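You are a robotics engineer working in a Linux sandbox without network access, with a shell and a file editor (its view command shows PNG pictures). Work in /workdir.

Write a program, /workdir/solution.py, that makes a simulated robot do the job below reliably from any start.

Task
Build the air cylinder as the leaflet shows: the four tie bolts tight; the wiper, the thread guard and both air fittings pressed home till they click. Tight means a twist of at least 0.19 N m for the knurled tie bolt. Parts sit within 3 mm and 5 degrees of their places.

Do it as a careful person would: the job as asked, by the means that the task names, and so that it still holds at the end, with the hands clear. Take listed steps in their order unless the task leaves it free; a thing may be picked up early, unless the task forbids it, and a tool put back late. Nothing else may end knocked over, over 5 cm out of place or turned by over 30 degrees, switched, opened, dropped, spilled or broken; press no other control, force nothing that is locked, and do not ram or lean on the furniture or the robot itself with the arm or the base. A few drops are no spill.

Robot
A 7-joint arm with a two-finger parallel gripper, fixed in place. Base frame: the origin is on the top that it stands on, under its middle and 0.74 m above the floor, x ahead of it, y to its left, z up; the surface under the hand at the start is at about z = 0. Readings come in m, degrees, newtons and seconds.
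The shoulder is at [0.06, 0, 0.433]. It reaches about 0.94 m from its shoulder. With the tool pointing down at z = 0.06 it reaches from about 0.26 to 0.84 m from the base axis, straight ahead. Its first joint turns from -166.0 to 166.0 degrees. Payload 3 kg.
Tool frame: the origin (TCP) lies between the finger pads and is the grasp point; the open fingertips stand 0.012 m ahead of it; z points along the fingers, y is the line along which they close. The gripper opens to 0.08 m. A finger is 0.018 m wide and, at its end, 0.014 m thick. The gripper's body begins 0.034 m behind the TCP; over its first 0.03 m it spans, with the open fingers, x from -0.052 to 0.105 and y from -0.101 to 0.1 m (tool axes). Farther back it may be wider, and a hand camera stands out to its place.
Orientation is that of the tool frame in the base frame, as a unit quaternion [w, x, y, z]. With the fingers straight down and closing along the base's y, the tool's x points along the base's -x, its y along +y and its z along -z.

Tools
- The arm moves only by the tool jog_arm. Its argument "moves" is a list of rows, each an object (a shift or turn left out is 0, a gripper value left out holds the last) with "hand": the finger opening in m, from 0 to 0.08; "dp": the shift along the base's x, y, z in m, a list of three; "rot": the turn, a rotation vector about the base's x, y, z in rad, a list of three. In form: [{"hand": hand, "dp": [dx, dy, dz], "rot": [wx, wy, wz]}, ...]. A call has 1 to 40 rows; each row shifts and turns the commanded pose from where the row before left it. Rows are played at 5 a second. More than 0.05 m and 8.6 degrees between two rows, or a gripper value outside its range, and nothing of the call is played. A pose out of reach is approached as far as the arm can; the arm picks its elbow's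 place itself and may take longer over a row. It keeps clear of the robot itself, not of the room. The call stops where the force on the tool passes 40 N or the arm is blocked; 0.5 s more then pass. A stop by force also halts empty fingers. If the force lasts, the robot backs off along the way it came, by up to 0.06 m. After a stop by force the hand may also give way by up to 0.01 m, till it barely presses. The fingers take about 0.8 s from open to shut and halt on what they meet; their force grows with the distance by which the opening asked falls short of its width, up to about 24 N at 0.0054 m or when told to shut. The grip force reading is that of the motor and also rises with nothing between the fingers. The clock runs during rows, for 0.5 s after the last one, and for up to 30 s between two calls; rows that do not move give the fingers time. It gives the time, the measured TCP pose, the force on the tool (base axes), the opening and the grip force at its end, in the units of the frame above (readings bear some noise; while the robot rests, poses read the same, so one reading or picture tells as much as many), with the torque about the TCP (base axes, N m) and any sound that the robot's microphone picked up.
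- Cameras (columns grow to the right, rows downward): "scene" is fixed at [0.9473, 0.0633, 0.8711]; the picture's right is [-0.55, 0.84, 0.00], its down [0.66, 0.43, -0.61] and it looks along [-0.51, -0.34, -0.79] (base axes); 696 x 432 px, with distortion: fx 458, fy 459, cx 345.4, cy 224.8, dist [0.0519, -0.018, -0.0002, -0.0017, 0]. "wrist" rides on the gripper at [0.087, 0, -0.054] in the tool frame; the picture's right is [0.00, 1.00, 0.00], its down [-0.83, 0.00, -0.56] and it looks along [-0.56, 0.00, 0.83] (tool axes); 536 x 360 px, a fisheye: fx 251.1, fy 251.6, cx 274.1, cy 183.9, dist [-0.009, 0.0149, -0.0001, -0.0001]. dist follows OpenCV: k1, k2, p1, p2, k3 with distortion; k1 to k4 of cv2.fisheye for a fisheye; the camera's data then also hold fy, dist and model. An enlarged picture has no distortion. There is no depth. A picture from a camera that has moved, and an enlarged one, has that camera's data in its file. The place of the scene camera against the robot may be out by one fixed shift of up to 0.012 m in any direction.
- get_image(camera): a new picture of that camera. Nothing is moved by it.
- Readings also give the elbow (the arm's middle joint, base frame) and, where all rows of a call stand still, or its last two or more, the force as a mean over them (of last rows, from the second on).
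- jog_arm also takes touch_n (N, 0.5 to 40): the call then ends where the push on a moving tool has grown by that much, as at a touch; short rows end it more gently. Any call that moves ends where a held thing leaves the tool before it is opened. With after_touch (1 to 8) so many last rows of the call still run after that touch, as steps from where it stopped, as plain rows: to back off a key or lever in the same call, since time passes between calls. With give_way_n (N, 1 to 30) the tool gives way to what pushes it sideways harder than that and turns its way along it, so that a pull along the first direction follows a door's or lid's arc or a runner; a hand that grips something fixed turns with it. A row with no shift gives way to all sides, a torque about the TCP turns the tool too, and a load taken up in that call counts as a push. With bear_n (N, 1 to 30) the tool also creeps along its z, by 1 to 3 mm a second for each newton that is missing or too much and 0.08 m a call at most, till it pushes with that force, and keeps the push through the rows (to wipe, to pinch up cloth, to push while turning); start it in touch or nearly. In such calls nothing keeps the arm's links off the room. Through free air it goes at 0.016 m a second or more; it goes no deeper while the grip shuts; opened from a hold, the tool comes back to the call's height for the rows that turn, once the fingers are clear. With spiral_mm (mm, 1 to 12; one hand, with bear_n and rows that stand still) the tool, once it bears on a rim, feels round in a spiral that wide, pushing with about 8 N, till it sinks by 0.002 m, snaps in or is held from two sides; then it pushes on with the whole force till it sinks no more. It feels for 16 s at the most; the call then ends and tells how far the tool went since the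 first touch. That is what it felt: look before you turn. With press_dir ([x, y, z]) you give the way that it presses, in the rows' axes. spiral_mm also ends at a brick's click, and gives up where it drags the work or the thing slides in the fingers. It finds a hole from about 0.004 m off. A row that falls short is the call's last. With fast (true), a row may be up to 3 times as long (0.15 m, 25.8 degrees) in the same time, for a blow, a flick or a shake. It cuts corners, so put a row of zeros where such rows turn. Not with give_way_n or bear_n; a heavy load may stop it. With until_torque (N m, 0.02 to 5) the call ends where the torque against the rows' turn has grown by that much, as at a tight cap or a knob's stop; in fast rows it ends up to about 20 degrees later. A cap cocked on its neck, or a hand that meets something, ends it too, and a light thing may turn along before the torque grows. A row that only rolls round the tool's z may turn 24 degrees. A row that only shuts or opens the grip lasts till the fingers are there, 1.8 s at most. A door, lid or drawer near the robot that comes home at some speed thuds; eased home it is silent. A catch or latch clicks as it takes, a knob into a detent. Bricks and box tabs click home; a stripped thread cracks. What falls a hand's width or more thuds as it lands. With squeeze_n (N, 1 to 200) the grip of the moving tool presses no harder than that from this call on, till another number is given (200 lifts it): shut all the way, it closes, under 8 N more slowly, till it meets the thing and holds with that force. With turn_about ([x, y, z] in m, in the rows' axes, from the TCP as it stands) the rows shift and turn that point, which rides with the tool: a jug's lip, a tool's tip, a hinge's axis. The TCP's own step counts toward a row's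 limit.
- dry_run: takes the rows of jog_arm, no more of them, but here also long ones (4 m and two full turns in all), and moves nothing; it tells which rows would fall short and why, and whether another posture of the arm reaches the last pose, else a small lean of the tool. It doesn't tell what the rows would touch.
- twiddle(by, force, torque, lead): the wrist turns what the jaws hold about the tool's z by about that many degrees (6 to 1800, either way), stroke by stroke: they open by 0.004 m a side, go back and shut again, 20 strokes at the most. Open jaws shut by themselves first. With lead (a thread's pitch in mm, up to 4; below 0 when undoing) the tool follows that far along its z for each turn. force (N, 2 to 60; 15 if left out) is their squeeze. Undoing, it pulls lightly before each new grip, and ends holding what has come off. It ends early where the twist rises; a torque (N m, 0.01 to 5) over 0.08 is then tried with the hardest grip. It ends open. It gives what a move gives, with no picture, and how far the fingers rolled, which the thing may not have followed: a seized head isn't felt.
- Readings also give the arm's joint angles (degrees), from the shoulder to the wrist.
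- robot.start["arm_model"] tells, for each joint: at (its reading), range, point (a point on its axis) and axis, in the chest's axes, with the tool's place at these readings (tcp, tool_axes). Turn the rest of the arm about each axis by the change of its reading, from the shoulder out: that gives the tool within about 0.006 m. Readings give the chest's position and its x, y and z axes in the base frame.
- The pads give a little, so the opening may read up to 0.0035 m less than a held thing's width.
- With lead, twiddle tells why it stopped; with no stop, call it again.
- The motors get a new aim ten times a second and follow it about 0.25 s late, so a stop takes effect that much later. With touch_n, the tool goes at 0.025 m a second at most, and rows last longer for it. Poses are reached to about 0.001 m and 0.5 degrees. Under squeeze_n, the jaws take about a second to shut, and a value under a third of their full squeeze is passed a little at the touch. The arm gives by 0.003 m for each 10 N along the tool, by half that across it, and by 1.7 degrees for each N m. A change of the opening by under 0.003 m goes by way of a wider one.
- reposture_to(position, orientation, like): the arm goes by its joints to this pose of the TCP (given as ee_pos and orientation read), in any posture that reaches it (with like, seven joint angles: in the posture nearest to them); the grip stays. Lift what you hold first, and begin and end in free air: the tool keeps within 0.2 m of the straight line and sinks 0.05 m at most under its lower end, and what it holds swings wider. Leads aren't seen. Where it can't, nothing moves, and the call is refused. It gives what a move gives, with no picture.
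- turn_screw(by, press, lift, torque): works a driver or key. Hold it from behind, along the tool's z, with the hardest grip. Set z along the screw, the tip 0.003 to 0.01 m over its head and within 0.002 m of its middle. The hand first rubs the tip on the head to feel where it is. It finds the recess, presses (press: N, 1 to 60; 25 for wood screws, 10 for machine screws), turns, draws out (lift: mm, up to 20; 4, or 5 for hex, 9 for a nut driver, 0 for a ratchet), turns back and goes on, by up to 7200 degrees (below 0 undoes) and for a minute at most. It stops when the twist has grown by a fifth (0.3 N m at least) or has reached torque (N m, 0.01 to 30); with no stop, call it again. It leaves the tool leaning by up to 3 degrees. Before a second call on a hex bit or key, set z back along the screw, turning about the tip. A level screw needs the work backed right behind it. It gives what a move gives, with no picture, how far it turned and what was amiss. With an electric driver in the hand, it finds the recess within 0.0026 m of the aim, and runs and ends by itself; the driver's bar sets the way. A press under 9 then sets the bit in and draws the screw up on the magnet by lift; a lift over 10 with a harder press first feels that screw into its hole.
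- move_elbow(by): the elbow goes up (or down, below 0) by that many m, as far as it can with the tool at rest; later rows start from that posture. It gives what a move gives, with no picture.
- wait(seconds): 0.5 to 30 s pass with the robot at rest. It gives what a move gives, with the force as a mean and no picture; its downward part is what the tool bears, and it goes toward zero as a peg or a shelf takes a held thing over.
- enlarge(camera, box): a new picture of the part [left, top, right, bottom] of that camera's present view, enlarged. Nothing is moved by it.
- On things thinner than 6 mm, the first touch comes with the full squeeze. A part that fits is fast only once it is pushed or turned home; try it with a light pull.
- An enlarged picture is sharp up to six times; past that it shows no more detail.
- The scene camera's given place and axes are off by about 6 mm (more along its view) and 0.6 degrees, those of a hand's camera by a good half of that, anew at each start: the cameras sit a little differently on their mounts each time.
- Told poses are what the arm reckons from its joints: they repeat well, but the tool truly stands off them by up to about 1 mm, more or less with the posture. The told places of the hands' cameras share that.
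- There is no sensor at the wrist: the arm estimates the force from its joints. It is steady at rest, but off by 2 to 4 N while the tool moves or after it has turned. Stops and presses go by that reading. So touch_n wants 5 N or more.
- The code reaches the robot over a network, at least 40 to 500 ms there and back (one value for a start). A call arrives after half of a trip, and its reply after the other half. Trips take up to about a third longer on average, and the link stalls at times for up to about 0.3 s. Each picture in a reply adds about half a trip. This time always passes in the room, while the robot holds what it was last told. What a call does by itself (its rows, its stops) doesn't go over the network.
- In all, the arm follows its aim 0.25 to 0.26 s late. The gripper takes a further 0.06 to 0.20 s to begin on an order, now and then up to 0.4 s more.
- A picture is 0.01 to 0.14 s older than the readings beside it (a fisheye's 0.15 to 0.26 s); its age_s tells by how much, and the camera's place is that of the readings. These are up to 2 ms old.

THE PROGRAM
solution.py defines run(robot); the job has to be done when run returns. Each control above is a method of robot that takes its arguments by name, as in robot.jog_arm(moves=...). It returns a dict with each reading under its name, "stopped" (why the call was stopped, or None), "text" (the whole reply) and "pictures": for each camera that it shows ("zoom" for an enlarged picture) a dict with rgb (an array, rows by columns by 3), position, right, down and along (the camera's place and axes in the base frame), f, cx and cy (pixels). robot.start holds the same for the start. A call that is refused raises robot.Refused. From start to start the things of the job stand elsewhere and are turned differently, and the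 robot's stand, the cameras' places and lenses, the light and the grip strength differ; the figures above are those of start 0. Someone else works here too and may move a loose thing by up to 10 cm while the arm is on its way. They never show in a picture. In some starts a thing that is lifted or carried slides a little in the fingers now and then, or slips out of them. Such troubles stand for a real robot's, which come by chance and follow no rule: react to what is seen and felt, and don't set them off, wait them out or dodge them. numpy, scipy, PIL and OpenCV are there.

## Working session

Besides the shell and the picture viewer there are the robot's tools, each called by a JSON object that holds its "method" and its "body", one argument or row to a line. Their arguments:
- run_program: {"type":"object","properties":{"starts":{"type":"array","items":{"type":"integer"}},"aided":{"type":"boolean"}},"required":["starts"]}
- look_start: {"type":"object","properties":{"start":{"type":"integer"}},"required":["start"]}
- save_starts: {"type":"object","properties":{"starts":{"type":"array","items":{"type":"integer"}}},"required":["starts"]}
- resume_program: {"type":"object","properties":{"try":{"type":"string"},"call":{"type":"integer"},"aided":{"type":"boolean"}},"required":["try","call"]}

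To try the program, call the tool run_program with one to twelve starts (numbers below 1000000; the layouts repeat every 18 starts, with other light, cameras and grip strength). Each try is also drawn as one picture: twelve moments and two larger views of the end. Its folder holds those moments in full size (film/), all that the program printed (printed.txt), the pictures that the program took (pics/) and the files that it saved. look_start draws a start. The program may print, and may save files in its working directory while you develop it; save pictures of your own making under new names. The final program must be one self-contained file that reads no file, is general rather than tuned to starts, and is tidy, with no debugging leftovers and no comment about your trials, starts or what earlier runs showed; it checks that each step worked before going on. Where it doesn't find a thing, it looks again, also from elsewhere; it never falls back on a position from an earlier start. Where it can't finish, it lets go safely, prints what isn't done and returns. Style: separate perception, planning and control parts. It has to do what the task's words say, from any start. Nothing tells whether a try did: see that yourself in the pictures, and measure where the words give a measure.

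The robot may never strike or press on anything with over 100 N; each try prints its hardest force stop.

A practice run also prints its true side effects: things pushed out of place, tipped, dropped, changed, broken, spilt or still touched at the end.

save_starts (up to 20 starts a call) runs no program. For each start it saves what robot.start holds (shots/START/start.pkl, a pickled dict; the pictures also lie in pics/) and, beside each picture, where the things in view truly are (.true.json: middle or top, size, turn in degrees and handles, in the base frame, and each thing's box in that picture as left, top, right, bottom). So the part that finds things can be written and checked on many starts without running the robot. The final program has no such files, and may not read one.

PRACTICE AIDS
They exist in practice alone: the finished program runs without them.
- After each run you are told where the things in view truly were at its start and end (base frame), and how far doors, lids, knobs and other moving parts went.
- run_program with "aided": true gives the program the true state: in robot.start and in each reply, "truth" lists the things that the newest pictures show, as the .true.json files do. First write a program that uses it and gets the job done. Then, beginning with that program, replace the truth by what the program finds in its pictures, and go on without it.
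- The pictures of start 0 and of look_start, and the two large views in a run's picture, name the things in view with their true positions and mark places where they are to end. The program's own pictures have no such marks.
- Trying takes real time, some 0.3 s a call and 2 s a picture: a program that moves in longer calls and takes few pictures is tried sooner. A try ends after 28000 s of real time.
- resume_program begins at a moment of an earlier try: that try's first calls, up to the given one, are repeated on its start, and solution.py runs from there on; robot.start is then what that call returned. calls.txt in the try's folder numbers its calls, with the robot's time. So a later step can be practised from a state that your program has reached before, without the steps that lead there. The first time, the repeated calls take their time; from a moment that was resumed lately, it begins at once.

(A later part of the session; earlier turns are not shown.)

{"method": "run_program", "body": {
  "starts": [213,214,217,218,219,220,221,222,223,224,225,226],
  "aided": true
}}

```text
start 213: the program ran to its end; ended at 1569 s after 692 calls; force stops 0; side effects: none; picture: runs/031_start213/film.png
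truly, at the start (base frame, m): barrel seal middle [0.222, 0.539, 0.012], turned -90.0 degrees; yellow end stop middle [0.454, 0.729, 0.007], turned 0.0 degrees; cylinder barrel middle [0.159, 0.392, 0.045], turned -134.0 degrees; piston rod middle [0.376, 0.626, 0.075], turned 73.0 degrees; sensor ring middle [0.148, 0.722, 0.005], turned -119.0 degrees; stroke spacer middle [0.279, 0.698, 0.009], turned 172.0 degrees; bumper ring middle [0.288, 0.513, 0.005], turned -102.0 degrees; cylinder head middle [0.141, 0.266, 0.021], turned -81.0 degrees; bronze rod bush middle [0.315, 0.191, 0.014], turned 128.0 degrees; knurled tie bolt middle [0.491, 0.138, 0.077], turned -103.0 degrees; knurled tie bolt middle [0.476, 0.077, 0.077], turned -103.0 degrees; knurled tie bolt middle [0.464, 0.021, 0.077], turned -103.0 degrees; knurled tie bolt middle [0.448, -0.04, 0.077], turned -103.0 degrees; rod wiper middle [0.437, 0.242, 0.009], turned -42.0 degrees; red thread guard middle [0.207, 0.667, 0.01], turned -73.0 degrees; green air fitting middle [0.426, 0.122, 0.045], turned -103.0 degrees
truly, at the end (base frame, m): cylinder barrel middle [0.33, 0.38, 0.077], turned 38.0 degrees; piston rod middle [0.33, 0.38, 0.111], turned -178.0 degrees; cylinder head middle [0.33, 0.363, 0.135], turned -89.0 degrees; bronze rod bush middle [0.312, 0.19, 0.014], turned 125.0 degrees; knurled tie bolt middle [0.396, 0.338, 0.013], turned -56.0 degrees; knurled tie bolt middle [0.476, 0.077, 0.077], turned -103.0 degrees; knurled tie bolt middle [0.464, 0.021, 0.077], turned -103.0 degrees; knurled tie bolt middle [0.448, -0.04, 0.077], turned -103.0 degrees; rod wiper middle [0.443, 0.242, 0.009], turned -43.0 degrees; red thread guard middle [0.207, 0.667, 0.01], turned -73.0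 degrees; green air fitting middle [0.426, 0.122, 0.045], turned -103.0 degrees; yellow air fitting middle [0.398, 0.005, 0.045], turned -103.0 degrees; air cylinder leaflet middle [0.597, 0.45, 0.133], turned -89.0 degrees; bolt stand middle [0.441, 0.057, 0.02], turned -103.0 degrees; seal rest middle [0.211, 0.54, 0.005], turned -97.0 degrees
CAP 8

start 214: the program ran to its end; ended at 1558 s after 603 calls; force stops 1, the hardest at 51 N; side effects: none; picture: runs/031_start214/film.png
truly, at the start (base frame, m): barrel seal middle [0.109, 0.451, 0.012], turned -95.0 degrees; yellow end stop middle [0.315, 0.646, 0.007], turned -174.0 degrees; cylinder barrel middle [0.209, 0.718, 0.045], turned 90.0 degrees; piston rod middle [0.352, 0.577, 0.075], turned 161.0 degrees; sensor ring middle [0.433, 0.293, 0.005], turned -113.0 degrees; stroke spacer middle [0.562, 0.542, 0.009], turned 122.0 degrees; bumper ring middle [0.446, 0.423, 0.005], turned 65.0 degrees; cylinder head middle [0.247, 0.133, 0.021], turned -116.0 degrees; bronze rod bush middle [0.201, -0.043, 0.014], turned -127.0 degrees; knurled tie bolt middle [0.415, 0.121, 0.077], turned -90.0 degrees; knurled tie bolt middle [0.414, 0.058, 0.077], turned -90.0 degrees; knurled tie bolt middle [0.415, 0.001, 0.077], turned -90.0 degrees; knurled tie bolt middle [0.414, -0.062, 0.077], turned -90.0 degrees; rod wiper middle [0.333, -0.149, 0.009], turned -19.0 degrees; red thread guard middle [0.239, 0.598, 0.01], turned 18.0 degrees; green air fitting middle [0.355, 0.09, 0.045], turned -90.0 degrees
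truly, at the end (base frame, m): cylinder barrel middle [0.28, 0.33, 0.077], turned -151.0 degrees; piston rod middle [0.28, 0.33, 0.111], turned 156.0 degrees; cylinder head middle [0.28, 0.312, 0.135], turned -91.0 degrees; bronze rod bush middle [0.201, -0.043, 0.014], turned -127.0 degrees; knurled tie bolt middle [0.314, 0.296, 0.103], turned -133.0 degrees; knurled tie bolt middle [0.414, 0.058, 0.077], turned -90.0 degrees; knurled tie bolt middle [0.415, 0.0, 0.077], turned -90.0 degrees; knurled tie bolt middle [0.414, -0.062, 0.077], turned -90.0 degrees; rod wiper middle [0.333, -0.149, 0.009], turned -19.0 degrees; red thread guard middle [0.264, 0.613, 0.01], turned -11.0 degrees; green air fitting middle [0.355, 0.09, 0.045], turned -90.0 degrees; yellow air fitting middle [0.355, -0.03, 0.045], turned -90.0 degrees; seal rest middle [0.109, 0.451, 0.005], turned -95.0 degrees; bolt stand middle [0.385, 0.03, 0.02], turned -90.0 degrees; air cylinder leaflet middle [0.629, 0.277, 0.133], turned -86.0 degrees
END

start 217: the program ran to its end; ended at 988 s after 441 calls; force stops 6, the hardest at 52 N; side effects: none; picture: runs/031_start217/film.png
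truly, at the start (base frame, m): barrel seal middle [0.144, 0.618, 0.012], turned -122.0 degrees; yellow end stop middle [0.036, 0.673, 0.007], turned 37.0 degrees; cylinder barrel middle [0.434, 0.646, 0.045], turned 66.0 degrees; piston rod middle [0.358, 0.785, 0.075], turned 151.0 degrees; sensor ring middle [0.167, 0.8, 0.005], turned 117.0 degrees; stroke spacer middle [0.314, 0.664, 0.009], turned -71.0 degrees; bumper ring middle [0.494, 0.486, 0.005], turned 81.0 degrees; cylinder head middle [0.146, 0.462, 0.021], turned -24.0 degrees; bronze rod bush middle [0.48, 0.222, 0.014], turned 127.0 degrees; knurled tie bolt middle [0.411, 0.272, 0.077], turned -107.0 degrees; knurled tie bolt middle [0.391, 0.213, 0.077], turned -107.0 degrees; knurled tie bolt middle [0.375, 0.157, 0.077], turned -107.0 degrees; knurled tie bolt middle [0.356, 0.098, 0.077], turned -107.0 degrees; rod wiper middle [0.561, 0.14, 0.009], turned -39.0 degrees; red thread guard middle [0.248, 0.727, 0.01], turned -13.0 degrees; green air fitting middle [0.344, 0.26, 0.045], turned -107.0 degrees
truly, at the end (base frame, m): cylinder barrel middle [0.33, 0.48, 0.077], turned 112.0 degrees; piston rod middle [0.33, 0.48, 0.111], turned 139.0 degrees; bumper ring middle [0.33, 0.48, 0.088], turned 96.0 degrees; cylinder head middle [0.094, 0.418, 0.062], turned -30.0 degrees; bronze rod bush middle [0.48, 0.222, 0.014], turned 127.0 degrees; knurled tie bolt middle [0.411, 0.272, 0.077], turned -107.0 degrees; knurled tie bolt middle [0.391, 0.213, 0.077], turned -107.0 degrees; knurled tie bolt middle [0.375, 0.157, 0.077], turned -107.0 degrees; knurled tie bolt middle [0.356, 0.098, 0.077], turned -107.0 degrees; rod wiper middle [0.561, 0.14, 0.009], turned -39.0 degrees; red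 thread guard middle [0.248, 0.727, 0.01], turned -13.0 degrees; green air fitting middle [0.344, 0.26, 0.045], turned -107.0 degrees; yellow air fitting middle [0.309, 0.146, 0.045], turned -107.0 degrees; seal rest middle [0.043, 0.66, 0.005], turned -91.0 degrees; bolt stand middle [0.355, 0.194, 0.02], turned -107.0 degrees; air cylinder leaflet middle [0.646, 0.436, 0.133], turned -91.0 degrees
GAVE UP 7

start 218: the program ran to its end; ended at 1227 s after 545 calls; force stops 0; side effects: none; picture: runs/031_start218/film.png
truly, at the start (base frame, m): barrel seal middle [0.263, 0.469, 0.012], turned -130.0 degrees; yellow end stop middle [0.289, 0.731, 0.007], turned 128.0 degrees; cylinder barrel middle [0.431, 0.179, 0.045], turned -123.0 degrees; piston rod middle [0.377, 0.471, 0.075], turned 115.0 degrees; sensor ring middle [0.145, 0.284, 0.005], turned 23.0 degrees; stroke spacer middle [0.395, 0.276, 0.009], turned -176.0 degrees; bumper ring middle [0.393, 0.57, 0.005], turned -69.0 degrees; cylinder head middle [0.238, 0.078, 0.021], turned 30.0 degrees; bronze rod bush middle [0.451, -0.192, 0.014], turned -53.0 degrees; knurled tie bolt middle [0.432, 0.063, 0.077], turned -94.0 degrees; knurled tie bolt middle [0.428, 0.0, 0.077], turned -94.0 degrees; knurled tie bolt middle [0.425, -0.057, 0.077], turned -94.0 degrees; knurled tie bolt middle [0.42, -0.119, 0.077], turned -94.0 degrees; rod wiper middle [0.218, -0.105, 0.009], turned -32.0 degrees; red thread guard middle [0.427, 0.627, 0.01], turned 146.0 degrees; green air fitting middle [0.371, 0.036, 0.045], turned -94.0 degrees
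truly, at the end (base frame, m): piston rod middle [0.28, 0.28, 0.111], turned -107.0 degrees; bumper ring middle [0.28, 0.28, 0.088], turned -49.0 degrees; cylinder head middle [0.28, 0.263, 0.135], turned -89.0 degrees; bronze rod bush middle [0.451, -0.192, 0.014], turned -53.0 degrees; rod wiper middle [0.218, -0.105, 0.009], turned -32.0 degrees; red thread guard middle [0.388, 0.667, 0.01], turned 134.0 degrees; seal rest middle [0.263, 0.47, 0.005], turned -130.0 degrees; air cylinder leaflet middle [0.605, 0.313, 0.133], turned -87.0 degrees; bolt stand middle [0.397, -0.026, 0.02], turned -94.0 degrees
END

start 219: the program ran to its end; ended at 1460 s after 681 calls; force stops 0; side effects: cy bumper on the floor; picture: runs/031_start219/film.png
truly, at the start (base frame, m): barrel seal middle [0.28, 0.506, 0.012], turned -105.0 degrees; yellow end stop middle [0.193, 0.373, 0.007], turned 66.0 degrees; cylinder barrel middle [0.448, 0.533, 0.045], turned -180.0 degrees; piston rod middle [0.515, 0.664, 0.075], turned -62.0 degrees; sensor ring middle [0.415, 0.645, 0.005], turned -3.0 degrees; stroke spacer middle [0.484, 0.321, 0.009], turned 133.0 degrees; bumper ring middle [0.185, 0.633, 0.005], turned 137.0 degrees; cylinder head middle [0.468, 0.227, 0.021], turned -3.0 degrees; bronze rod bush middle [0.179, 0.261, 0.014], turned -71.0 degrees; knurled tie bolt middle [0.438, 0.131, 0.077], turned -92.0 degrees; knurled tie bolt middle [0.435, 0.068, 0.077], turned -92.0 degrees; knurled tie bolt middle [0.434, 0.011, 0.077], turned -92.0 degrees; knurled tie bolt middle [0.431, -0.052, 0.077], turned -92.0 degrees; rod wiper middle [0.61, -0.015, 0.009], turned -60.0 degrees; red thread guard middle [0.156, 0.447, 0.01], turned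 180.0 degrees; green air fitting middle [0.377, 0.102, 0.045], turned -92.0 degrees
truly, at the end (base frame, m): barrel seal middle [0.33, 0.33, 0.029], turned -118.0 degrees; yellow end stop middle [0.33, 0.33, 0.029], turned 145.0 degrees; cylinder barrel middle [0.457, 0.56, 0.045], turned 163.0 degrees; piston rod middle [0.33, 0.33, 0.111], turned 94.0 degrees; sensor ring middle [0.33, 0.33, 0.06], turned -16.0 degrees; stroke spacer middle [0.33, 0.33, 0.074], turned 92.0 degrees; cylinder head middle [0.468, 0.227, 0.021], turned -3.0 degrees; bronze rod bush middle [0.179, 0.261, 0.014], turned -71.0 degrees; knurled tie bolt middle [0.438, 0.131, 0.077], turned -92.0 degrees; knurled tie bolt middle [0.435, 0.068, 0.077], turned -92.0 degrees; knurled tie bolt middle [0.434, 0.011, 0.077], turned -92.0 degrees; knurled tie bolt middle [0.431, -0.052, 0.077], turned -92.0 degrees; rod wiper middle [0.61, -0.015, 0.009], turned -60.0 degrees; red thread guard middle [0.156, 0.447, 0.01], turned 180.0 degrees; green air fitting middle [0.377, 0.102, 0.045], turned -92.0 degrees; yellow air fitting middle [0.373, -0.018, 0.045], turned -92.0 degrees
GAVE UP 5
CAP 6

start 220: the program ran to its end; ended at 1554 s after 503 calls; force stops 7, the hardest at 53 N; side effects: cy cap is still touched; picture: runs/031_start220/film.png
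truly, at the start (base frame, m): barrel seal middle [0.25, 0.558, 0.012], turned -88.0 degrees; yellow end stop middle [0.168, 0.667, 0.007], turned 170.0 degrees; cylinder barrel middle [0.375, 0.686, 0.045], turned 100.0 degrees; piston rod middle [0.065, 0.697, 0.075], turned 5.0 degrees; sensor ring middle [0.476, 0.52, 0.005], turned 53.0 degrees; stroke spacer middle [0.372, 0.605, 0.009], turned 93.0 degrees; bumper ring middle [0.548, 0.621, 0.005], turned -50.0 degrees; cylinder head middle [0.127, 0.333, 0.021], turned 50.0 degrees; bronze rod bush middle [0.331, 0.186, 0.014], turned -78.0 degrees; knurled tie bolt middle [0.454, 0.202, 0.077], turned -82.0 degrees; knurled tie bolt middle [0.461, 0.14, 0.077], turned -82.0 degrees; knurled tie bolt middle [0.47, 0.083, 0.077], turned -82.0 degrees; knurled tie bolt middle [0.477, 0.021, 0.077], turned -82.0 degrees; rod wiper middle [0.191, 0.007, 0.009], turned 0.0 degrees; red thread guard middle [0.15, 0.567, 0.01], turned 2.0 degrees; green air fitting middle [0.399, 0.164, 0.045], turned -82.0 degrees
truly, at the end (base frame, m): cylinder barrel middle [0.33, 0.38, 0.077], turned -117.0 degrees; piston rod middle [0.329, 0.38, 0.111], turned -25.0 degrees; sensor ring middle [0.33, 0.38, 0.06], turned 58.0 degrees; stroke spacer middle [0.329, 0.38, 0.074], turned 59.0 degrees; bumper ring middle [0.606, 0.745, 0.005], turned 15.0 degrees; bronze rod bush middle [0.331, 0.186, 0.014], turned -78.0 degrees; knurled tie bolt middle [0.454, 0.202, 0.077], turned -82.0 degrees; knurled tie bolt middle [0.461, 0.14, 0.077], turned -82.0 degrees; knurled tie bolt middle [0.47, 0.083, 0.077], turned -82.0 degrees; knurled tie bolt middle [0.477, 0.021, 0.077], turned -82.0 degrees; red thread guard middle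 [0.15, 0.567, 0.01], turned 2.0 degrees; green air fitting middle [0.399, 0.164, 0.045], turned -82.0 degrees; yellow air fitting middle [0.415, 0.045, 0.045], turned -82.0 degrees; seal rest middle [0.25, 0.558, 0.005], turned -88.0 degrees; bolt stand middle [0.436, 0.108, 0.02], turned -82.0 degrees; air cylinder leaflet middle [0.648, 0.367, 0.133], turned -92.0 degrees
GAVE UP 5
GAVE UP 7

start 221: the program ran to its end; ended at 1364 s after 684 calls; force stops 0; side effects: none; picture: runs/031_start221/film.png
truly, at the start (base frame, m): barrel seal middle [0.601, 0.151, 0.012], turned -112.0 degrees; yellow end stop middle [0.297, -0.102, 0.007], turned -81.0 degrees; cylinder barrel middle [0.34, 0.183, 0.045], turned 166.0 degrees; piston rod middle [0.717, 0.118, 0.075], turned 25.0 degrees; sensor ring middle [0.495, -0.146, 0.005], turned -10.0 degrees; stroke spacer middle [0.321, 0.047, 0.009], turned -172.0 degrees; bumper ring middle [0.736, 0.228, 0.005], turned 10.0 degrees; cylinder head middle [0.197, -0.056, 0.021], turned -138.0 degrees; bronze rod bush middle [0.152, -0.248, 0.014], turned 111.0 degrees; knurled tie bolt middle [0.392, -0.308, 0.077], turned -151.0 degrees; knurled tie bolt middle [0.337, -0.338, 0.077], turned -151.0 degrees; knurled tie bolt middle [0.287, -0.367, 0.077], turned -151.0 degrees; knurled tie bolt middle [0.232, -0.396, 0.077], turned -151.0 degrees; rod wiper middle [0.311, -0.534, 0.009], turned -144.0 degrees; red thread guard middle [0.609, -0.077, 0.01], turned 93.0 degrees; green air fitting middle [0.335, -0.271, 0.045], turned -151.0 degrees
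truly, at the end (base frame, m): cylinder barrel middle [0.432, -0.035, 0.077], turned 91.0 degrees; piston rod middle [0.431, -0.035, 0.111], turned 5.0 degrees; cylinder head middle [0.419, -0.048, 0.135], turned -135.0 degrees; bronze rod bush middle [0.432, -0.035, 0.15], turned 29.0 degrees; knurled tie bolt middle [0.431, -0.083, 0.103], turned -67.0 degrees; knurled tie bolt middle [0.431, 0.013, 0.103], turned -111.0 degrees; knurled tie bolt middle [0.479, -0.035, 0.103], turned -75.0 degrees; knurled tie bolt middle [0.383, -0.035, 0.103], turned -135.0 degrees; red thread guard middle [0.431, -0.035, 0.182], turned 82.0 degrees; green air fitting middle [0.482, -0.139, 0.016], turned 179.0 degrees; yellow air fitting middle [0.388, -0.079, 0.145], turned -46.0 degrees; seal rest middle [0.602, 0.15, 0.005], turned -112.0 degrees; air cylinder leaflet middle [0.719, -0.199, 0.133], turned -138.0 degrees; bolt stand middle [0.298, -0.326, 0.02], turned -151.0 degrees
GAVE UP 13
CAP 16

start 222: the program ran to its end; ended at 1692 s after 683 calls; force stops 2, the hardest at 54 N; side effects: none; picture: runs/031_start222/film.png
truly, at the start (base frame, m): barrel seal middle [0.314, 0.359, 0.012], turned -72.0 degrees; yellow end stop middle [0.228, 0.501, 0.007], turned -32.0 degrees; cylinder barrel middle [0.469, 0.136, 0.045], turned -87.0 degrees; piston rod middle [0.556, 0.49, 0.075], turned -137.0 degrees; sensor ring middle [0.307, 0.64, 0.005], turned 19.0 degrees; stroke spacer middle [0.159, 0.339, 0.009], turned -67.0 degrees; bumper ring middle [0.428, 0.385, 0.005], turned -134.0 degrees; cylinder head middle [0.312, -0.027, 0.021], turned -166.0 degrees; bronze rod bush middle [0.209, -0.161, 0.014], turned 112.0 degrees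; knurled tie bolt middle [0.483, -0.044, 0.077], turned -84.0 degrees; knurled tie bolt middle [0.489, -0.107, 0.077], turned -84.0 degrees; knurled tie bolt middle [0.496, -0.164, 0.077], turned -84.0 degrees; knurled tie bolt middle [0.502, -0.226, 0.077], turned -84.0 degrees; rod wiper middle [0.305, -0.216, 0.009], turned 128.0 degrees; red thread guard middle [0.21, 0.427, 0.01], turned -113.0 degrees; green air fitting middle [0.427, -0.082, 0.045], turned -84.0 degrees
truly, at the end (base frame, m): cylinder barrel middle [0.33, 0.18, 0.077], turned -157.0 degrees; cylinder head middle [0.33, 0.162, 0.135], turned -90.0 degrees; knurled tie bolt middle [0.364, 0.146, 0.103], turned -73.0 degrees; knurled tie bolt middle [0.364, 0.214, 0.103], turned -30.0 degrees; knurled tie bolt middle [0.296, 0.214, 0.103], turned -61.0 degrees; knurled tie bolt middle [0.296, 0.146, 0.103], turned -8.0 degrees; rod wiper middle [0.33, 0.18, 0.159], turned 45.0 degrees; red thread guard middle [0.33, 0.18, 0.182], turned -25.0 degrees; green air fitting middle [0.427, -0.082, 0.045], turned -84.0 degrees; yellow air fitting middle [0.12, 0.417, 0.008], turned 0.0 degrees; seal rest middle [0.313, 0.359, 0.005], turned -72.0 degrees
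CAP 15

start 223: the program ran to its end; ended at 1377 s after 684 calls; force stops 0; side effects: cy bush on the floor; cy wiper is still touched; picture: runs/031_start223/film.png
truly, at the start (base frame, m): barrel seal middle [0.327, 0.442, 0.012], turned -97.0 degrees; yellow end stop middle [0.412, 0.429, 0.007], turned -56.0 degrees; cylinder barrel middle [0.328, 0.674, 0.045], turned -12.0 degrees; piston rod middle [0.413, 0.661, 0.075], turned -45.0 degrees; sensor ring middle [0.185, 0.317, 0.005], turned -3.0 degrees; stroke spacer middle [0.48, 0.528, 0.009], turned 113.0 degrees; bumper ring middle [0.485, 0.449, 0.005], turned 120.0 degrees; cylinder head middle [0.22, 0.085, 0.021], turned -143.0 degrees; bronze rod bush middle [0.182, 0.242, 0.014], turned -16.0 degrees; knurled tie bolt middle [0.48, 0.134, 0.077], turned -80.0 degrees; knurled tie bolt middle [0.49, 0.072, 0.077], turned -80.0 degrees; knurled tie bolt middle [0.501, 0.015, 0.077], turned -80.0 degrees; knurled tie bolt middle [0.511, -0.047, 0.077], turned -80.0 degrees; rod wiper middle [0.323, -0.106, 0.009], turned 48.0 degrees; red thread guard middle [0.431, 0.537, 0.01], turned -55.0 degrees; green air fitting middle [0.426, 0.093, 0.045], turned -80.0 degrees
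truly, at the end (base frame, m): cylinder barrel middle [0.33, 0.28, 0.077], turned -82.0 degrees; piston rod middle [0.33, 0.28, 0.111], turned -65.0 degrees; cylinder head middle [0.33, 0.262, 0.135], turned -90.0 degrees; knurled tie bolt middle [0.296, 0.314, 0.103], turned -59.0 degrees; knurled tie bolt middle [0.364, 0.246, 0.103], turned -63.0 degrees; knurled tie bolt middle [0.296, 0.246, 0.103], turned -2.0 degrees; knurled tie bolt middle [0.364, 0.314, 0.103], turned 122.0 degrees; rod wiper middle [0.33, 0.28, 0.208], turned 88.0 degrees; red thread guard middle [0.431, 0.537, 0.01], turned -55.0 degrees; green air fitting middle [0.426, 0.093, 0.045], turned -80.0 degrees; seal rest middle [0.327, 0.442, 0.005], turned -97.0 degrees; bolt stand middle [0.466, 0.039, 0.02], turned -80.0 degrees; air cylinder leaflet middle [0.659, 0.267, 0.133], turned -89.0 degrees
GAVE UP 12
CAP 13

start 224: the program ran to its end; ended at 1611 s after 681 calls; force stops 0; side effects: none; picture: runs/031_start224/film.png
truly, at the start (base frame, m): barrel seal middle [0.26, 0.508, 0.012], turned -95.0 degrees; yellow end stop middle [0.131, 0.323, 0.007], turned -155.0 degrees; cylinder barrel middle [0.354, 0.648, 0.045], turned 46.0 degrees; piston rod middle [0.576, 0.678, 0.075], turned 86.0 degrees; sensor ring middle [0.264, 0.673, 0.005], turned 86.0 degrees; stroke spacer middle [0.19, 0.278, 0.009], turned 161.0 degrees; bumper ring middle [0.084, 0.485, 0.005], turned 34.0 degrees; cylinder head middle [0.197, 0.102, 0.021], turned -107.0 degrees; bronze rod bush middle [0.311, 0.21, 0.014], turned 64.0 degrees; knurled tie bolt middle [0.462, 0.066, 0.077], turned -102.0 degrees; knurled tie bolt middle [0.448, 0.005, 0.077], turned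 -102.0 degrees; knurled tie bolt middle [0.437, -0.051, 0.077], turned -102.0 degrees; knurled tie bolt middle [0.423, -0.113, 0.077], turned -102.0 degrees; rod wiper middle [0.595, 0.036, 0.009], turned -25.0 degrees; red thread guard middle [0.333, 0.544, 0.01], turned -94.0 degrees; green air fitting middle [0.397, 0.048, 0.045], turned -102.0 degrees
truly, at the end (base frame, m): barrel seal middle [0.33, 0.33, 0.029], turned -97.0 degrees; yellow end stop middle [0.33, 0.33, 0.029], turned 172.0 degrees; cylinder barrel middle [0.391, 0.457, 0.034], turned 170.0 degrees; piston rod middle [0.395, 0.47, 0.024], turned -162.0 degrees; cylinder head middle [0.175, 0.458, 0.046], turned -22.0 degrees; bronze rod bush middle [0.26, 0.336, 0.05], turned 34.0 degrees; knurled tie bolt middle [0.223, 0.48, 0.058], turned -85.0 degrees; knurled tie bolt middle [0.101, 0.447, 0.058], turned -69.0 degrees; knurled tie bolt middle [0.197, 0.416, 0.066], turned -83.0 degrees; knurled tie bolt middle [0.141, 0.507, 0.065], turned 42.0 degrees; rod wiper middle [0.595, 0.036, 0.009], turned -25.0 degrees; red thread guard middle [0.333, 0.544, 0.01], turned -94.0 degrees; green air fitting middle [0.397, 0.048, 0.045], turned -102.0 degrees; yellow air fitting middle [0.372, -0.069, 0.045], turned -102.0 degrees; seal rest middle [0.26, 0.508, 0.005], turned -95.0 degrees; air cylinder leaflet middle [0.623, 0.303, 0.133], turned -90.0 degrees
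GAVE UP 11
CAP 12

start 225: the program ran to its end; ended at 667 s after 325 calls; force stops 0; side effects: none; picture: runs/031_start225/film.png
truly, at the start (base frame, m): barrel seal middle [0.615, -0.123, 0.012], turned 176.0 degrees; yellow end stop middle [0.445, -0.073, 0.007], turned 125.0 degrees; cylinder barrel middle [0.619, -0.292, 0.045], turned 84.0 degrees; piston rod middle [0.846, -0.297, 0.075], turned 168.0 degrees; sensor ring middle [0.368, -0.073, 0.005], turned 5.0 degrees; stroke spacer middle [0.646, -0.219, 0.009], turned -156.0 degrees; bumper ring middle [0.702, -0.174, 0.005], turned 92.0 degrees; cylinder head middle [0.242, -0.115, 0.021], turned -122.0 degrees; bronze rod bush middle [0.187, -0.258, 0.014], turned -141.0 degrees; knurled tie bolt middle [0.199, -0.405, 0.077], turned 180.0 degrees; knurled tie bolt middle [0.136, -0.404, 0.077], turned 180.0 degrees; knurled tie bolt middle [0.079, -0.405, 0.077], turned 180.0 degrees; rod wiper middle [0.278, -0.326, 0.009], turned -121.0 degrees; red thread guard middle [0.766, -0.071, 0.01], turned -99.0 degrees; green air fitting middle [0.168, -0.345, 0.045], turned 180.0 degrees; yellow air fitting middle [0.048, -0.345, 0.045], turned 180.0 degrees
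truly, at the end (base frame, m): cylinder barrel middle [0.43, -0.23, 0.077], turned 44.0 degrees; piston rod middle [0.43, -0.23, 0.111], turned 158.0 degrees; cylinder head middle [0.413, -0.23, 0.135], turned -180.0 degrees; bronze rod bush middle [0.187, -0.258, 0.014], turned -141.0 degrees; knurled tie bolt middle [0.396, -0.264, 0.103], turned -103.0 degrees; knurled tie bolt middle [0.136, -0.404, 0.077], turned 180.0 degrees; knurled tie bolt middle [0.731, -0.136, 0.008], turned 137.0 degrees; knurled tie bolt middle [0.016, -0.404, 0.077], turned 180.0 degrees; rod wiper middle [0.278, -0.326, 0.009], turned -121.0 degrees; red thread guard middle [0.766, -0.071, 0.01], turned -99.0 degrees; green air fitting middle [0.168, -0.345, 0.045], turned 180.0 degrees; yellow air fitting middle [0.048, -0.345, 0.045], turned 180.0 degrees; air cylinder leaflet middle [0.481, -0.512, 0.133], turned 171.0 degrees; seal rest middle [0.63, -0.099, 0.005], turned 162.0 degrees; bolt stand middle [0.108, -0.375, 0.02], turned 180.0 degrees
ents in patterns:
                                        ^^^^^^^^
  File "solution.py", line 633, in patterns
    chosen = np.searchsorted(ranks, np.linspace(1, ranks[-1], 71))
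                                                   ~~~~~^^^^
IndexError: index -1 is out of bounds for axis 0 with size 0

start 226: the program ran to its end; ended at 1402 s after 681 calls; force stops 0; side effects: cy guard is still touched; picture: runs/031_start226/film.png
truly, at the start (base frame, m): barrel seal middle [0.574, 0.19, 0.012], turned -148.0 degrees; yellow end stop middle [0.617, 0.354, 0.007], turned -4.0 degrees; cylinder barrel middle [0.558, -0.105, 0.045], turned 101.0 degrees; piston rod middle [0.733, 0.129, 0.075], turned 30.0 degrees; sensor ring middle [0.856, 0.157, 0.005], turned 5.0 degrees; stroke spacer middle [0.686, 0.271, 0.009], turned 115.0 degrees; bumper ring middle [0.745, 0.316, 0.005], turned 84.0 degrees; cylinder head middle [0.381, 0.189, 0.021], turned 97.0 degrees; knurled tie bolt middle [0.417, -0.091, 0.077], turned -122.0 degrees; knurled tie bolt middle [0.384, -0.144, 0.077], turned -122.0 degrees; knurled tie bolt middle [0.354, -0.194, 0.077], turned -122.0 degrees; knurled tie bolt middle [0.32, -0.246, 0.077], turned -122.0 degrees; rod wiper middle [0.412, -0.441, 0.009], turned -86.0 degrees; red thread guard middle [0.688, 0.209, 0.01], turned -94.0 degrees; green air fitting middle [0.35, -0.086, 0.045], turned -122.0 degrees; yellow air fitting middle [0.287, -0.188, 0.045], turned -122.0 degrees
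truly, at the end (base frame, m): cylinder barrel middle [0.502, 0.035, 0.077], turned 126.0 degrees; piston rod middle [0.503, 0.035, 0.111], turned 25.0 degrees; cylinder head middle [0.49, 0.023, 0.135], turned -135.0 degrees; bronze rod bush middle [0.503, 0.035, 0.15], turned -107.0 degrees; knurled tie bolt middle [0.502, -0.013, 0.103], turned -90.0 degrees; knurled tie bolt middle [0.502, 0.083, 0.103], turned -75.0 degrees; knurled tie bolt middle [0.454, 0.035, 0.103], turned -1.0 degrees; knurled tie bolt middle [0.55, 0.035, 0.103], turned -77.0 degrees; rod wiper middle [0.512, 0.038, 0.173], turned -75.0 degrees; red thread guard middle [0.502, 0.035, 0.21], turned -164.0 degrees; green air fitting middle [0.35, -0.086, 0.045], turned -119.0 degrees; yellow air fitting middle [0.287, -0.188, 0.045], turned -122.0 degrees; seal rest middle [0.573, 0.191, 0.005], turned -148.0 degrees; bolt stand middle [0.344, -0.153, 0.02], turned -122.0 degrees; air cylinder leaflet middle [0.804, -0.138, 0.133], turned -135.0 degrees
GAVE UP 13
CAP 14
```

```bash
cd /workdir && for r in 214 217 220 222; do echo "== $r"; grep -n "=====\|DROP\|SETBACK\|passed 40\|force on the tool [^c]\|blocked" runs/031_start$r/log.txt | sed 's/STOPPED//; s/-> t=[0-9.]* //' | cut -c1-170 | awk '/=====/{h=$0;next} {if(h)print h; h=""; print}' | tail -28; done
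```

```text
== 214
72:    ===== barrel seal 1
89:    DROP D 0
92:    SETBACK it slipped out of the fingers
122:105 jog_arm n=2 dp=[0.0, 0.0, 0.0] hand=0.0 p=[293.7, 348.7, 55.4] F=[-1.3, -1.1, 1.4] w=0.0 g=32.2 <stopped in row 1: the force on the tool passed its limit at 51 N 
124:    SETBACK the fingers did not close on it
155:    ===== sensor ring 3
173:    DROP O 44
176:    SETBACK it slipped out of the fingers
240:    ===== stroke spacer 4
259:    DROP O 14
262:    SETBACK it slipped out of the fingers
324:    ===== bumper ring 5
342:    DROP O 82
345:    SETBACK it slipped out of the fingers
407:    ===== cylinder barrel 6
416:    SETBACK it is not where it was seen
445:    ===== cylinder head 7
464:    DROP O 47
467:    SETBACK it slipped out of the fingers
506:    SETBACK it, or a part in its way, first had to be moved
540:    SETBACK it, or a part in its way, first had to be moved
580:    ===== tie bolt 8
597:    DROP D 0
600:    SETBACK it slipped out of the fingers
621:    SETBACK it is out of the hand's reach
648:    SETBACK it first had to be pushed to where there is room
726:    SETBACK something has been moved
== 217
230:    ===== sensor ring 3
247:    DROP D 0
250:    SETBACK it slipped out of the fingers
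254:    ===== stroke spacer 4
273:    DROP O 63
276:    SETBACK it slipped out of the fingers
327:    ===== bumper ring 5
345:    DROP O 37
348:    SETBACK it slipped out of the fingers
417:    ===== cylinder barrel 6
433:    DROP D 0
436:    SETBACK it slipped out of the fingers
444:    ===== cylinder head 7
463:    DROP O 64
466:    SETBACK it slipped out of the fingers
505:    SETBACK it, or a part in its way, first had to be moved
544:436 jog_arm n=11 dp=[0.0, 0.0, 225.7] p=[266.4, 480.0, 34.4] F=[1.3, -0.1, 0.1] w=32.0 g=39.6 <stopped in row 2: the force on the tool passed its limit at 40 N (the r
545:    SETBACK the arm fell short (stopped in row 2: the force on the tool passed its limit at 40 N (the readings are from after the stop); the commanded pose is now the
546:437 jog_arm n=12 dp=[0.0, 0.0, 263.3] p=[266.4, 480.0, 34.5] F=[-0.3, -1.2, -0.8] w=32.0 g=40.0 <stopped in row 2: the force on the tool passed its limit at 46 N (the
547:    SETBACK the arm fell short (stopped in row 2: the force on the tool passed its limit at 46 N (the readings are from after the stop); the commanded pose is now the
548:438 jog_arm n=12 dp=[0.0, 0.0, 263.1] p=[266.4, 480.0, 34.5] F=[0.0, -0.8, -0.9] w=32.0 g=39.7 <stopped in row 2: the force on the tool passed its limit at 52 N (the 
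549:    SETBACK the arm fell short (stopped in row 2: the force on the tool passed its limit at 52 N (the readings are from after the stop); the commanded pose is now the
550:439 jog_arm n=12 dp=[0.0, 0.0, 263.1] p=[266.4, 480.0, 34.5] F=[-1.4, -2.6, -0.7] w=32.0 g=40.0 <stopped in row 2: the force on the tool passed its limit at 41 N (the
551:    SETBACK the arm fell short (stopped in row 2: the force on the tool passed its limit at 41 N (the readings are from after the stop); the commanded pose is now the
552:440 jog_arm n=12 dp=[0.0, 0.0, 263.1] p=[266.4, 480.0, 34.5] F=[1.6, 0.4, -0.5] w=32.0 g=40.3 <stopped in row 2: the force on the tool passed its limit at 40 N (the r
553:    SETBACK the arm fell short (stopped in row 2: the force on the tool passed its limit at 40 N (the readings are from after the stop); the commanded pose is now the
554:441 jog_arm n=12 dp=[0.0, 0.0, 263.1] p=[266.4, 480.0, 34.5] F=[0.9, -1.5, -0.1] w=31.9 g=40.7 <stopped in row 2: the force on the tool passed its limit at 47 N (the 
555:    SETBACK the arm fell short (stopped in row 2: the force on the tool passed its limit at 47 N (the readings are from after the stop); the commanded pose is now the
== 220
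350:    DROP O 83
353:    SETBACK it slipped out of the fingers
409:    SETBACK it is out of the hand's reach
421:    SETBACK it is out of the hand's reach
433:    SETBACK it is out of the hand's reach
445:    SETBACK it is out of the hand's reach
457:    SETBACK it is out of the hand's reach
469:    SETBACK it is out of the hand's reach
481:    SETBACK it is out of the hand's reach
483:    ===== cylinder barrel 6
500:    DROP D 0
503:    SETBACK it slipped out of the fingers
507:    ===== cylinder head 7
524:    DROP O 71
527:    SETBACK it slipped out of the fingers
553:    SETBACK it is not where it was seen
620:498 jog_arm n=11 dp=[0.0, 0.0, 217.9] p=[265.7, 380.1, 33.8] F=[0.1, 2.2, 3.6] w=32.2 g=41.4 <stopped in row 2: the force on the tool passed its limit at 42 N (the re
621:    SETBACK the arm fell short (stopped in row 2: the force on the tool passed its limit at 42 N (the readings are from after the stop); the commanded pose is now the
622:499 jog_arm n=11 dp=[0.0, 0.0, 225.2] p=[265.8, 380.1, 33.7] F=[0.2, -2.4, 1.1] w=31.9 g=41.2 <stopped in row 2: the force on the tool passed its limit at 53 N (the r
623:    SETBACK the arm fell short (stopped in row 2: the force on the tool passed its limit at 53 N (the readings are from after the stop); the commanded pose is now the
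624:500 jog_arm n=11 dp=[0.0, 0.0, 225.5] p=[265.8, 380.1, 33.7] F=[0.3, 1.1, 2.4] w=31.9 g=40.5 <stopped in row 2: the force on the tool passed its limit at 40 N (the re
625:    SETBACK the arm fell short (stopped in row 2: the force on the tool passed its limit at 40 N (the readings are from after the stop); the commanded pose is now the
626:501 jog_arm n=11 dp=[0.0, 0.0, 225.8] p=[265.9, 380.2, 33.6] F=[2.9, 1.3, 0.9] w=31.9 g=41.3 <stopped in row 2: the force on the tool passed its limit at 42 N (the re
627:    SETBACK the arm fell short (stopped in row 2: the force on the tool passed its limit at 42 N (the readings are from after the stop); the commanded pose is now the
628:502 jog_arm n=11 dp=[0.0, 0.0, 225.9] p=[266.0, 380.1, 33.6] F=[0.9, 2.9, 3.1] w=31.9 g=41.4 <stopped in row 2: the force on the tool passed its limit at 41 N (the re
629:    SETBACK the arm fell short (stopped in row 2: the force on the tool passed its limit at 41 N (the readings are from after the stop); the commanded pose is now the
630:503 jog_arm n=11 dp=[0.0, 0.0, 225.9] p=[266.0, 380.1, 33.6] F=[1.9, -1.0, 0.9] w=31.9 g=40.7 <stopped in row 2: the force on the tool passed its limit at 40 N (the r
631:    SETBACK the arm fell short (stopped in row 2: the force on the tool passed its limit at 40 N (the readings are from after the stop); the commanded pose is now the
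== 222
236:    ===== cylinder head 7
253:    SETBACK it slipped out of the fingers
322:    ===== tie bolt 9
339:    DROP D 0
342:    SETBACK it slipped out of the fingers
416:    ===== tie bolt 11
438:343 jog_arm touch_n=7 n=18 dp=[0.0, 0.0, -131.3] p=[363.7, 213.1, 175.4] F=[-0.9, 0.1, -3.1] w=23.7 g=20.7 <stopped in row 16: the force on the tool passed its limit 
445:    ===== bush proper
462:    DROP D 0
465:    SETBACK it slipped out of the fingers
469:    ===== rod wiper 13
486:    DROP O 68
489:    SETBACK it slipped out of the fingers
564:    ===== red thread guard 14
578:    SETBACK it slipped out of the fingers
611:    SETBACK it needs a new grip
643:    DROP O 79
646:    SETBACK it slipped out of the fingers
698:    SETBACK it, or a part in its way, first had to be moved
741:    ===== yellow air fitting 15
760:    DROP O 82
763:    SETBACK it slipped out of the fingers
767:603 reposture_to  p=[341.4, 168.2, 201.3] F=[3.3, -1.6, 5.9] w=24.0 g=0.1 q=[-76, 20, 93, 164, -28, 27, -30] <the force on the tool passed its limit at 54 N (the read
768:    SETBACK the arm fell short (the force on the tool passed its limit at 54 N (the readings are from after the stop); the commanded pose is now the measured one)
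804:    SETBACK the arm found no way (it found no way there; nothing moved)
828:    SETBACK it, or a part in its way, first had to be moved
861:    SETBACK it needs a new grip
```

```bash
cd /workdir && sed -n '463,543p' runs/031_start217/log.txt | grep -v "wait\|enlarge" | sed 's/-> t=[0-9.]* //; s/F=[^]]*]//' | cut -c1-200 | tail -48; echo; sed -n '524,620p' runs/031_start220/log.txt | grep "^    " | cut -c1-200
```

```text
    SETBACK it slipped out of the fingers
372 jog_arm n=2 dp=[0.0, 0.0, 0.0] hand=20.0 p=[330.3, 479.8, 258.3]  w=20.0 g=0.0
    seated 0.06300535782273141 0.9415887850467289 [-0.2   0.02  1.3 ] 116.10236996620023 106.31396085557247
374 reposture_to  p=[316.5, 469.6, 269.7]  w=20.0 g=0.0 q=[60, 11, 2, 130, -1, 38, -88]
    seated 0.10615509371891577 0.9411764705882353 [ 0.01  0.1  -5.38] 109.420744997089 -4.342123091951294
377 reposture_to  p=[314.8, 461.4, 269.4]  w=20.0 g=0.1 q=[56, 10, 6, 132, -2, 38, -118]
    seated 0.09305127794541403 0.9380022962112514 [ 0.16 -0.04 -1.6 ] 113.20295697986685 18.904135187368496
380 reposture_to  p=[328.2, 461.1, 309.0]  w=20.0 g=0.1 q=[54, 7, 6, 129, -1, 44, -119]
383 reposture_to  p=[329.2, 463.5, 309.2]  w=20.0 g=0.0 q=[58, 7, 2, 129, -1, 44, -30]
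    pinpoint [330.51 480.04 116.8 ] [(163, 0.14, -227), (18, 0.17, -203), (180, 0.76, 182), (180, 0.76, 181), (171, 0.18, -187), (156, 0.21, -143), (180, 0.76, 181), (180, 0.56, 114)]
386 jog_arm n=2 dp=[0.0, 0.0, 0.0] hand=46.0 p=[329.2, 463.5, 309.3]  w=46.0 g=0.0
387 reposture_to  p=[167.8, 600.0, 189.8]  w=46.0 g=0.0 q=[114, 35, -31, 118, -17, 26, 93]
390 jog_arm n=6 dp=[-133.3, 42.7, -120.5] p=[34.7, 642.9, 69.4]  w=46.0 g=0.2
    close look 0.595260650401845 [1.33 0.06 1.69] 179.8417267985077 pitch 24.999999786635918
392 jog_arm n=2 dp=[4.9, 0.7, -6.1] p=[39.2, 643.4, 63.5]  w=46.0 g=0.1
393 jog_arm touch_n=8 n=2 dp=[14.2, 2.6, -31.0] p=[54.0, 645.9, 32.0]  w=46.0 g=0.1
394 jog_arm n=2 dp=[0.0, 0.0, 0.0] hand=0.0 p=[54.0, 645.8, 32.1]  w=31.9 g=40.2
395 jog_arm n=2 dp=[0.0, 0.0, 8.0] p=[53.8, 646.1, 40.6]  w=31.9 g=40.2
396 jog_arm n=11 dp=[94.3, -33.3, 196.6] p=[147.8, 612.1, 237.7]  w=31.9 g=39.9
    hold 0.6577622342180741 [-0.05  0.45  0.96] -154.4248839786525
398 jog_arm n=4 dp=[0.0, 0.0, 51.3] p=[148.2, 612.9, 288.6]  w=31.9 g=39.8
399 reposture_to  p=[83.8, 424.3, 363.5]  w=31.9 g=40.4 q=[104, 12, 2, 122, -40, 100, -30]
400 jog_arm n=12 dp=[0.0, 0.0, -240.4] p=[84.3, 424.1, 122.4]  w=31.9 g=40.0
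401 jog_arm touch_n=7 n=6 dp=[0.0, 0.0, -18.0] p=[84.2, 423.6, 107.0]  w=31.9 g=39.6 STOPPED<stopped in row 6: the force on the tool changed by as much as was asked; the commanded pose now lies on the
    set down [ 90.55 419.86   0.  ] pitch -64.05079987935672 90.37445447780661
402 jog_arm n=2 dp=[0.0, 0.0, 0.0] hand=38.9 p=[84.2, 423.7, 107.0]  w=38.9 g=0.1
    SETBACK it, or a part in its way, first had to be moved
403 jog_arm n=4 dp=[0.0, 0.0, 96.2] p=[83.9, 423.2, 203.3]  w=38.9 g=0.1
404 reposture_to  p=[92.7, 378.6, 316.3]  w=38.9 g=0.1 q=[87, -19, -2, 158, -1, 41, -4]
407 reposture_to  p=[54.4, 418.7, 315.9]  w=38.9 g=0.2 q=[88, -12, 3, 151, 0, 41, 90]
    candidate 0.6034209874909884 152.05259249459306 90.0
410 reposture_to  p=[96.0, 418.8, 233.5]  w=38.9 g=0.1 q=[84, 1, 1, 153, 0, 26, 85]
413 reposture_to  p=[94.0, 420.0, 233.4]  w=38.9 g=0.1 q=[80, 1, 5, 152, 0, 26, -4]
    pinpoint [ 76.42 428.4   43.67] [(90, 0.59, 270), (90, 0.59, 270), (90, 0.47, 133), (90, 0.43, 85), (90, 0.59, 270), (90, 0.59, 271)]
416 jog_arm n=2 dp=[0.0, 0.0, 28.5] p=[93.2, 420.1, 262.1]  w=38.9 g=0.1
417 reposture_to  p=[376.2, 404.9, 417.0]  w=38.9 g=0.1 q=[51, -5, 1, 126, 0, 58, -8]
    candidate 0.5493494214545769 61.55910134517336 0.0
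420 reposture_to  p=[315.0, 475.1, 228.3]  w=38.9 g=0.0 q=[60, 17, 1, 130, -1, 34, 3]
423 reposture_to  p=[312.4, 472.5, 228.1]  w=38.9 g=0.1 q=[59, 17, 3, 130, -2, 33, -87]
    pinpoint [332.59 472.76  35.76] [(2, 0.37, 16), (179, 0.66, 230), (179, 0.66, 222), (0, 0.62, 198), (178, 0.39, 30)]
426 jog_arm n=2 dp=[0.0, 0.0, 0.0] hand=46.0 p=[312.4, 472.5, 228.1]  w=45.9 g=0.0
427 reposture_to  p=[249.6, 479.7, 280.3]  w=45.9 g=0.1 q=[142, 17, -69, 139, -17, 29, 89]
430 jog_arm n=7 dp=[0.0, 0.0, -207.7] p=[249.6, 479.4, 72.1]  w=45.9 g=0.0
    close look 0.5331048829147537 [-0.62  0.64  0.23] 179.4280973733718 pitch 25.00000662454311
432 jog_arm n=2 dp=[3.0, 0.3, -7.5] p=[252.0, 479.7, 65.2]  w=45.9 g=0.0
433 jog_arm touch_n=8 n=2 dp=[14.4, 0.1, -30.9] p=[266.3, 480.4, 34.6]  w=45.9 g=0.0
434 jog_arm n=2 dp=[0.0, 0.0, 0.0] hand=0.0 p=[266.4, 480.0, 34.4]  w=32.1 g=40.1
435 jog_arm n=2 dp=[0.0, 0.0, 8.0] p=[266.4, 480.0, 34.4]  w=32.1 g=39.7

    DROP O 71
    SETBACK it slipped out of the fingers
    seated 0.09389761955608848 0.8970059880239521 [-0.04 -0.03 -3.2 ] 111.604747048424 -177.91199884516197
    seated 0.15733696414539494 0.966824644549763 [ 0.29 -0.06 11.76] 126.5598691157454 -89.66543214032676
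    seated 0.19433791547102602 0.9380841121495327 [-0.05 -0.61 -6.57] 108.2328390325443 -89.74489688298983
    pinpoint [330.12 380.34 116.8 ] [(167, 0.16, -210), (169, 0.21, -150), (176, 0.52, 129), (150, 0.15, -220), (6, 0.18, -201)]
    close look 0.25508109698223014 [-3.09 -6.67  0.34] 175.90865154340005 pitch 25.00399955203132
    SETBACK it is not where it was seen
    seated 0.5888912226195873 0.04552352048558422 [-0.01 -0.    2.68] 117.47707526890979 -122.35950205183877
    seated 0.14002933935618506 0.9384264538198404 [-0.16 -0.51 -4.74] 110.05764437225804 -11.297009652827796
    seated 0.11659629055293909 0.9367816091954023 [ 0.1   0.15 -3.07] 111.72840728604716 17.85967425565667
    pinpoint [330.12 380.34 116.8 ] [(16, 0.16, -215), (13, 0.2, -164), (7, 0.19, -175), (16, 0.21, -151)]
    candidate 0.45069929440482165 43.03887842862079 180.0
    pinpoint [327.02 377.16  76.94] [(164, 0.41, 43), (7, 0.4, 39), (163, 0.34, -10), (2, 0.44, 62), (175, 0.34, -8)]
    candidate 0.4249349221974363 30.963109851980676 180.0
    pinpoint [327.7 376.7  77.1] [(171, 0.41, 48), (163, 0.42, 45), (168, 0.45, 64), (179, 0.32, -28), (11, 0.37, 14), (1, 0.7, 208)]
    close look 0.6015654379803003 [ 0.01  0.27 -0.13] 1.4223463651039125 pitch -56.00009133577266
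```

```bash
cd /workdir && f(){ sed -n "$2" runs/031_start$1/log.txt | grep -v "wait\|enlarge" | sed 's/-> t=[0-9.]* //; s/F=[^]]*]//' | cut -c1-190; echo; }; f 222 '430,444p;755,768p'; grep -n "=====\|DROP\|SETBACK" runs/031_start224/log.txt | tail -32 | cut -c1-110 | head -24;  grep -n "=====\|DROP\|SETBACK" runs/031_start226/log.txt | tail -24 | cut -c1-110
```

```text
337 jog_arm n=3 dp=[0.0, 0.0, 38.0] p=[489.5, -109.0, 230.0]  w=23.7 g=20.6
338 reposture_to  p=[363.7, 213.4, 343.4]  w=23.7 g=21.4 q=[36, -24, -1, 157, 0, 46, -190]
339 jog_arm n=3 dp=[0.0, 0.0, -36.9] p=[363.5, 212.5, 306.2]  w=23.7 g=21.3
    hold 0.5660492800869829 [-2.56 -1.09 -0.02] -1.0560866022282573
    mate 0.6888638834512583 0.7612456747404844 [-0.39  0.03  0.3 ] 0.18560972637251894
342 jog_arm n=2 dp=[-1.1, 0.4, -3.7] p=[362.5, 213.3, 302.5]  w=23.7 g=20.7
343 jog_arm touch_n=7 n=18 dp=[0.0, 0.0, -131.3] p=[363.7, 213.1, 175.4]  w=23.7 g=20.7 STOPPED<stopped in row 16: the force on the tool passed its limit at 40 N (the readings are from after
    down [ 0.79 -0.11  0.24]
    down [ 0.79 -0.11  0.24]
344 jog_arm n=2 dp=[0.0, 0.0, 0.0] hand=30.7 p=[363.7, 213.2, 175.4]  w=30.7 g=0.0 | stops so far: 1, the hardest at 40 N
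    seated 0.4062934254329238 0.5714285714285714 [ 0.25  0.03 -0.11] 30.38514996025853 0.0
    ===== bronze rod bush 12
594 reposture_to  p=[480.6, -223.4, 399.1]  w=16.2 g=20.8 q=[-30, -10, 2, 135, 1, 55, -178] | stops so far: 1, the hardest at 40 N
595 reposture_to  p=[330.7, 117.4, 236.6]  w=16.2 g=21.1 q=[-108, 33, 116, 171, -54, 37, -31] | stops so far: 1, the hardest at 40 N
596 jog_arm n=3 dp=[0.0, 0.0, -46.5] p=[330.0, 117.3, 190.4]  w=16.2 g=20.8 | stops so far: 1, the hardest at 40 N
597 jog_arm n=3 dp=[0.0, 0.0, 46.5] p=[330.5, 117.5, 237.1]  w=16.2 g=20.6 | stops so far: 1, the hardest at 40 N
598 jog_arm touch_n=15 n=4 dp=[26.6, -77.2, 0.0] p=[356.7, 40.3, 236.2]  w=16.2 g=21.2 | stops so far: 1, the hardest at 40 N
    DROP O 82
599 jog_arm n=10 dp=[-26.6, 77.2, 0.0] hand=0.0 p=[330.4, 117.7, 236.8]  w=0.0 g=15.9 | heard: thud | stops so far: 1, the hardest at 40 N
600 jog_arm n=2 dp=[0.0, 0.0, 0.0] hand=0.0 p=[330.4, 117.7, 236.8]  w=0.0 g=15.5 | stops so far: 1, the hardest at 40 N
    SETBACK it slipped out of the fingers
601 jog_arm n=2 dp=[0.0, 0.0, 0.0] hand=20.0 p=[330.4, 117.7, 236.8]  w=20.0 g=0.0 | stops so far: 1, the hardest at 40 N
    seated 0.08442033269918785 0.948 [0.17 0.01 2.64] 131.43900990706356 0.0
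603 reposture_to  p=[341.4, 168.2, 201.3]  w=24.0 g=0.1 q=[-76, 20, 93, 164, -28, 27, -30] STOPPED<the force on the tool passed its limit at 54 N (the readings are from after the stop); the 
    SETBACK the arm fell short (the force on the tool passed its limit at 54 N (the readings are from after the stop); the commanded pose is now the measured one)

46:    ===== yellow end stop 0
72:    ===== barrel seal 1
99:    ===== piston rod 2
126:    ===== sensor ring 3
153:    ===== stroke spacer 4
180:    ===== bumper ring 5
207:    ===== cylinder barrel 6
234:    ===== cylinder head 7
263:    ===== tie bolt 8
281:    DROP O 53
284:    SETBACK it slipped out of the fingers
322:    SETBACK it needs a new grip
363:    ===== tie bolt 9
390:    ===== tie bolt 10
418:    ===== tie bolt 11
436:    DROP D 0
439:    SETBACK it slipped out of the fingers
546:    SETBACK it did not go in
549:    SETBACK it slipped out of the fingers
636:    SETBACK it was not found
739:    SETBACK the arm fell short (out of reach)
742:    SETBACK the arm fell short (out of reach)
747:    SETBACK something has been moved
836:    SETBACK it is out of the hand's reach
280:    DROP D 0
283:    SETBACK it slipped out of the fingers
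329:    ===== tie bolt 9
356:    ===== tie bolt 10
375:    DROP O 66
378:    SETBACK it slipped out of the fingers
427:    SETBACK it needs a new grip
456:    SETBACK it slipped out of the fingers
497:    ===== tie bolt 11
524:    ===== bronze rod bush 12
525:    ===== bush proper
543:    DROP D 0
546:    SETBACK it slipped out of the fingers
550:    ===== rod wiper 13
566:    DROP D 0
569:    SETBACK it slipped out of the fingers
586:    SETBACK it slipped out of the fingers
614:    SETBACK it first had to be pushed to where there is room
642:    SETBACK it first had to be pushed to where there is room
737:    SETBACK it was not found
764:    SETBACK it first had to be pushed to where there is room
798:    SETBACK it was not found
823:    SETBACK it was not found
825:    ===== red thread guard 14
```

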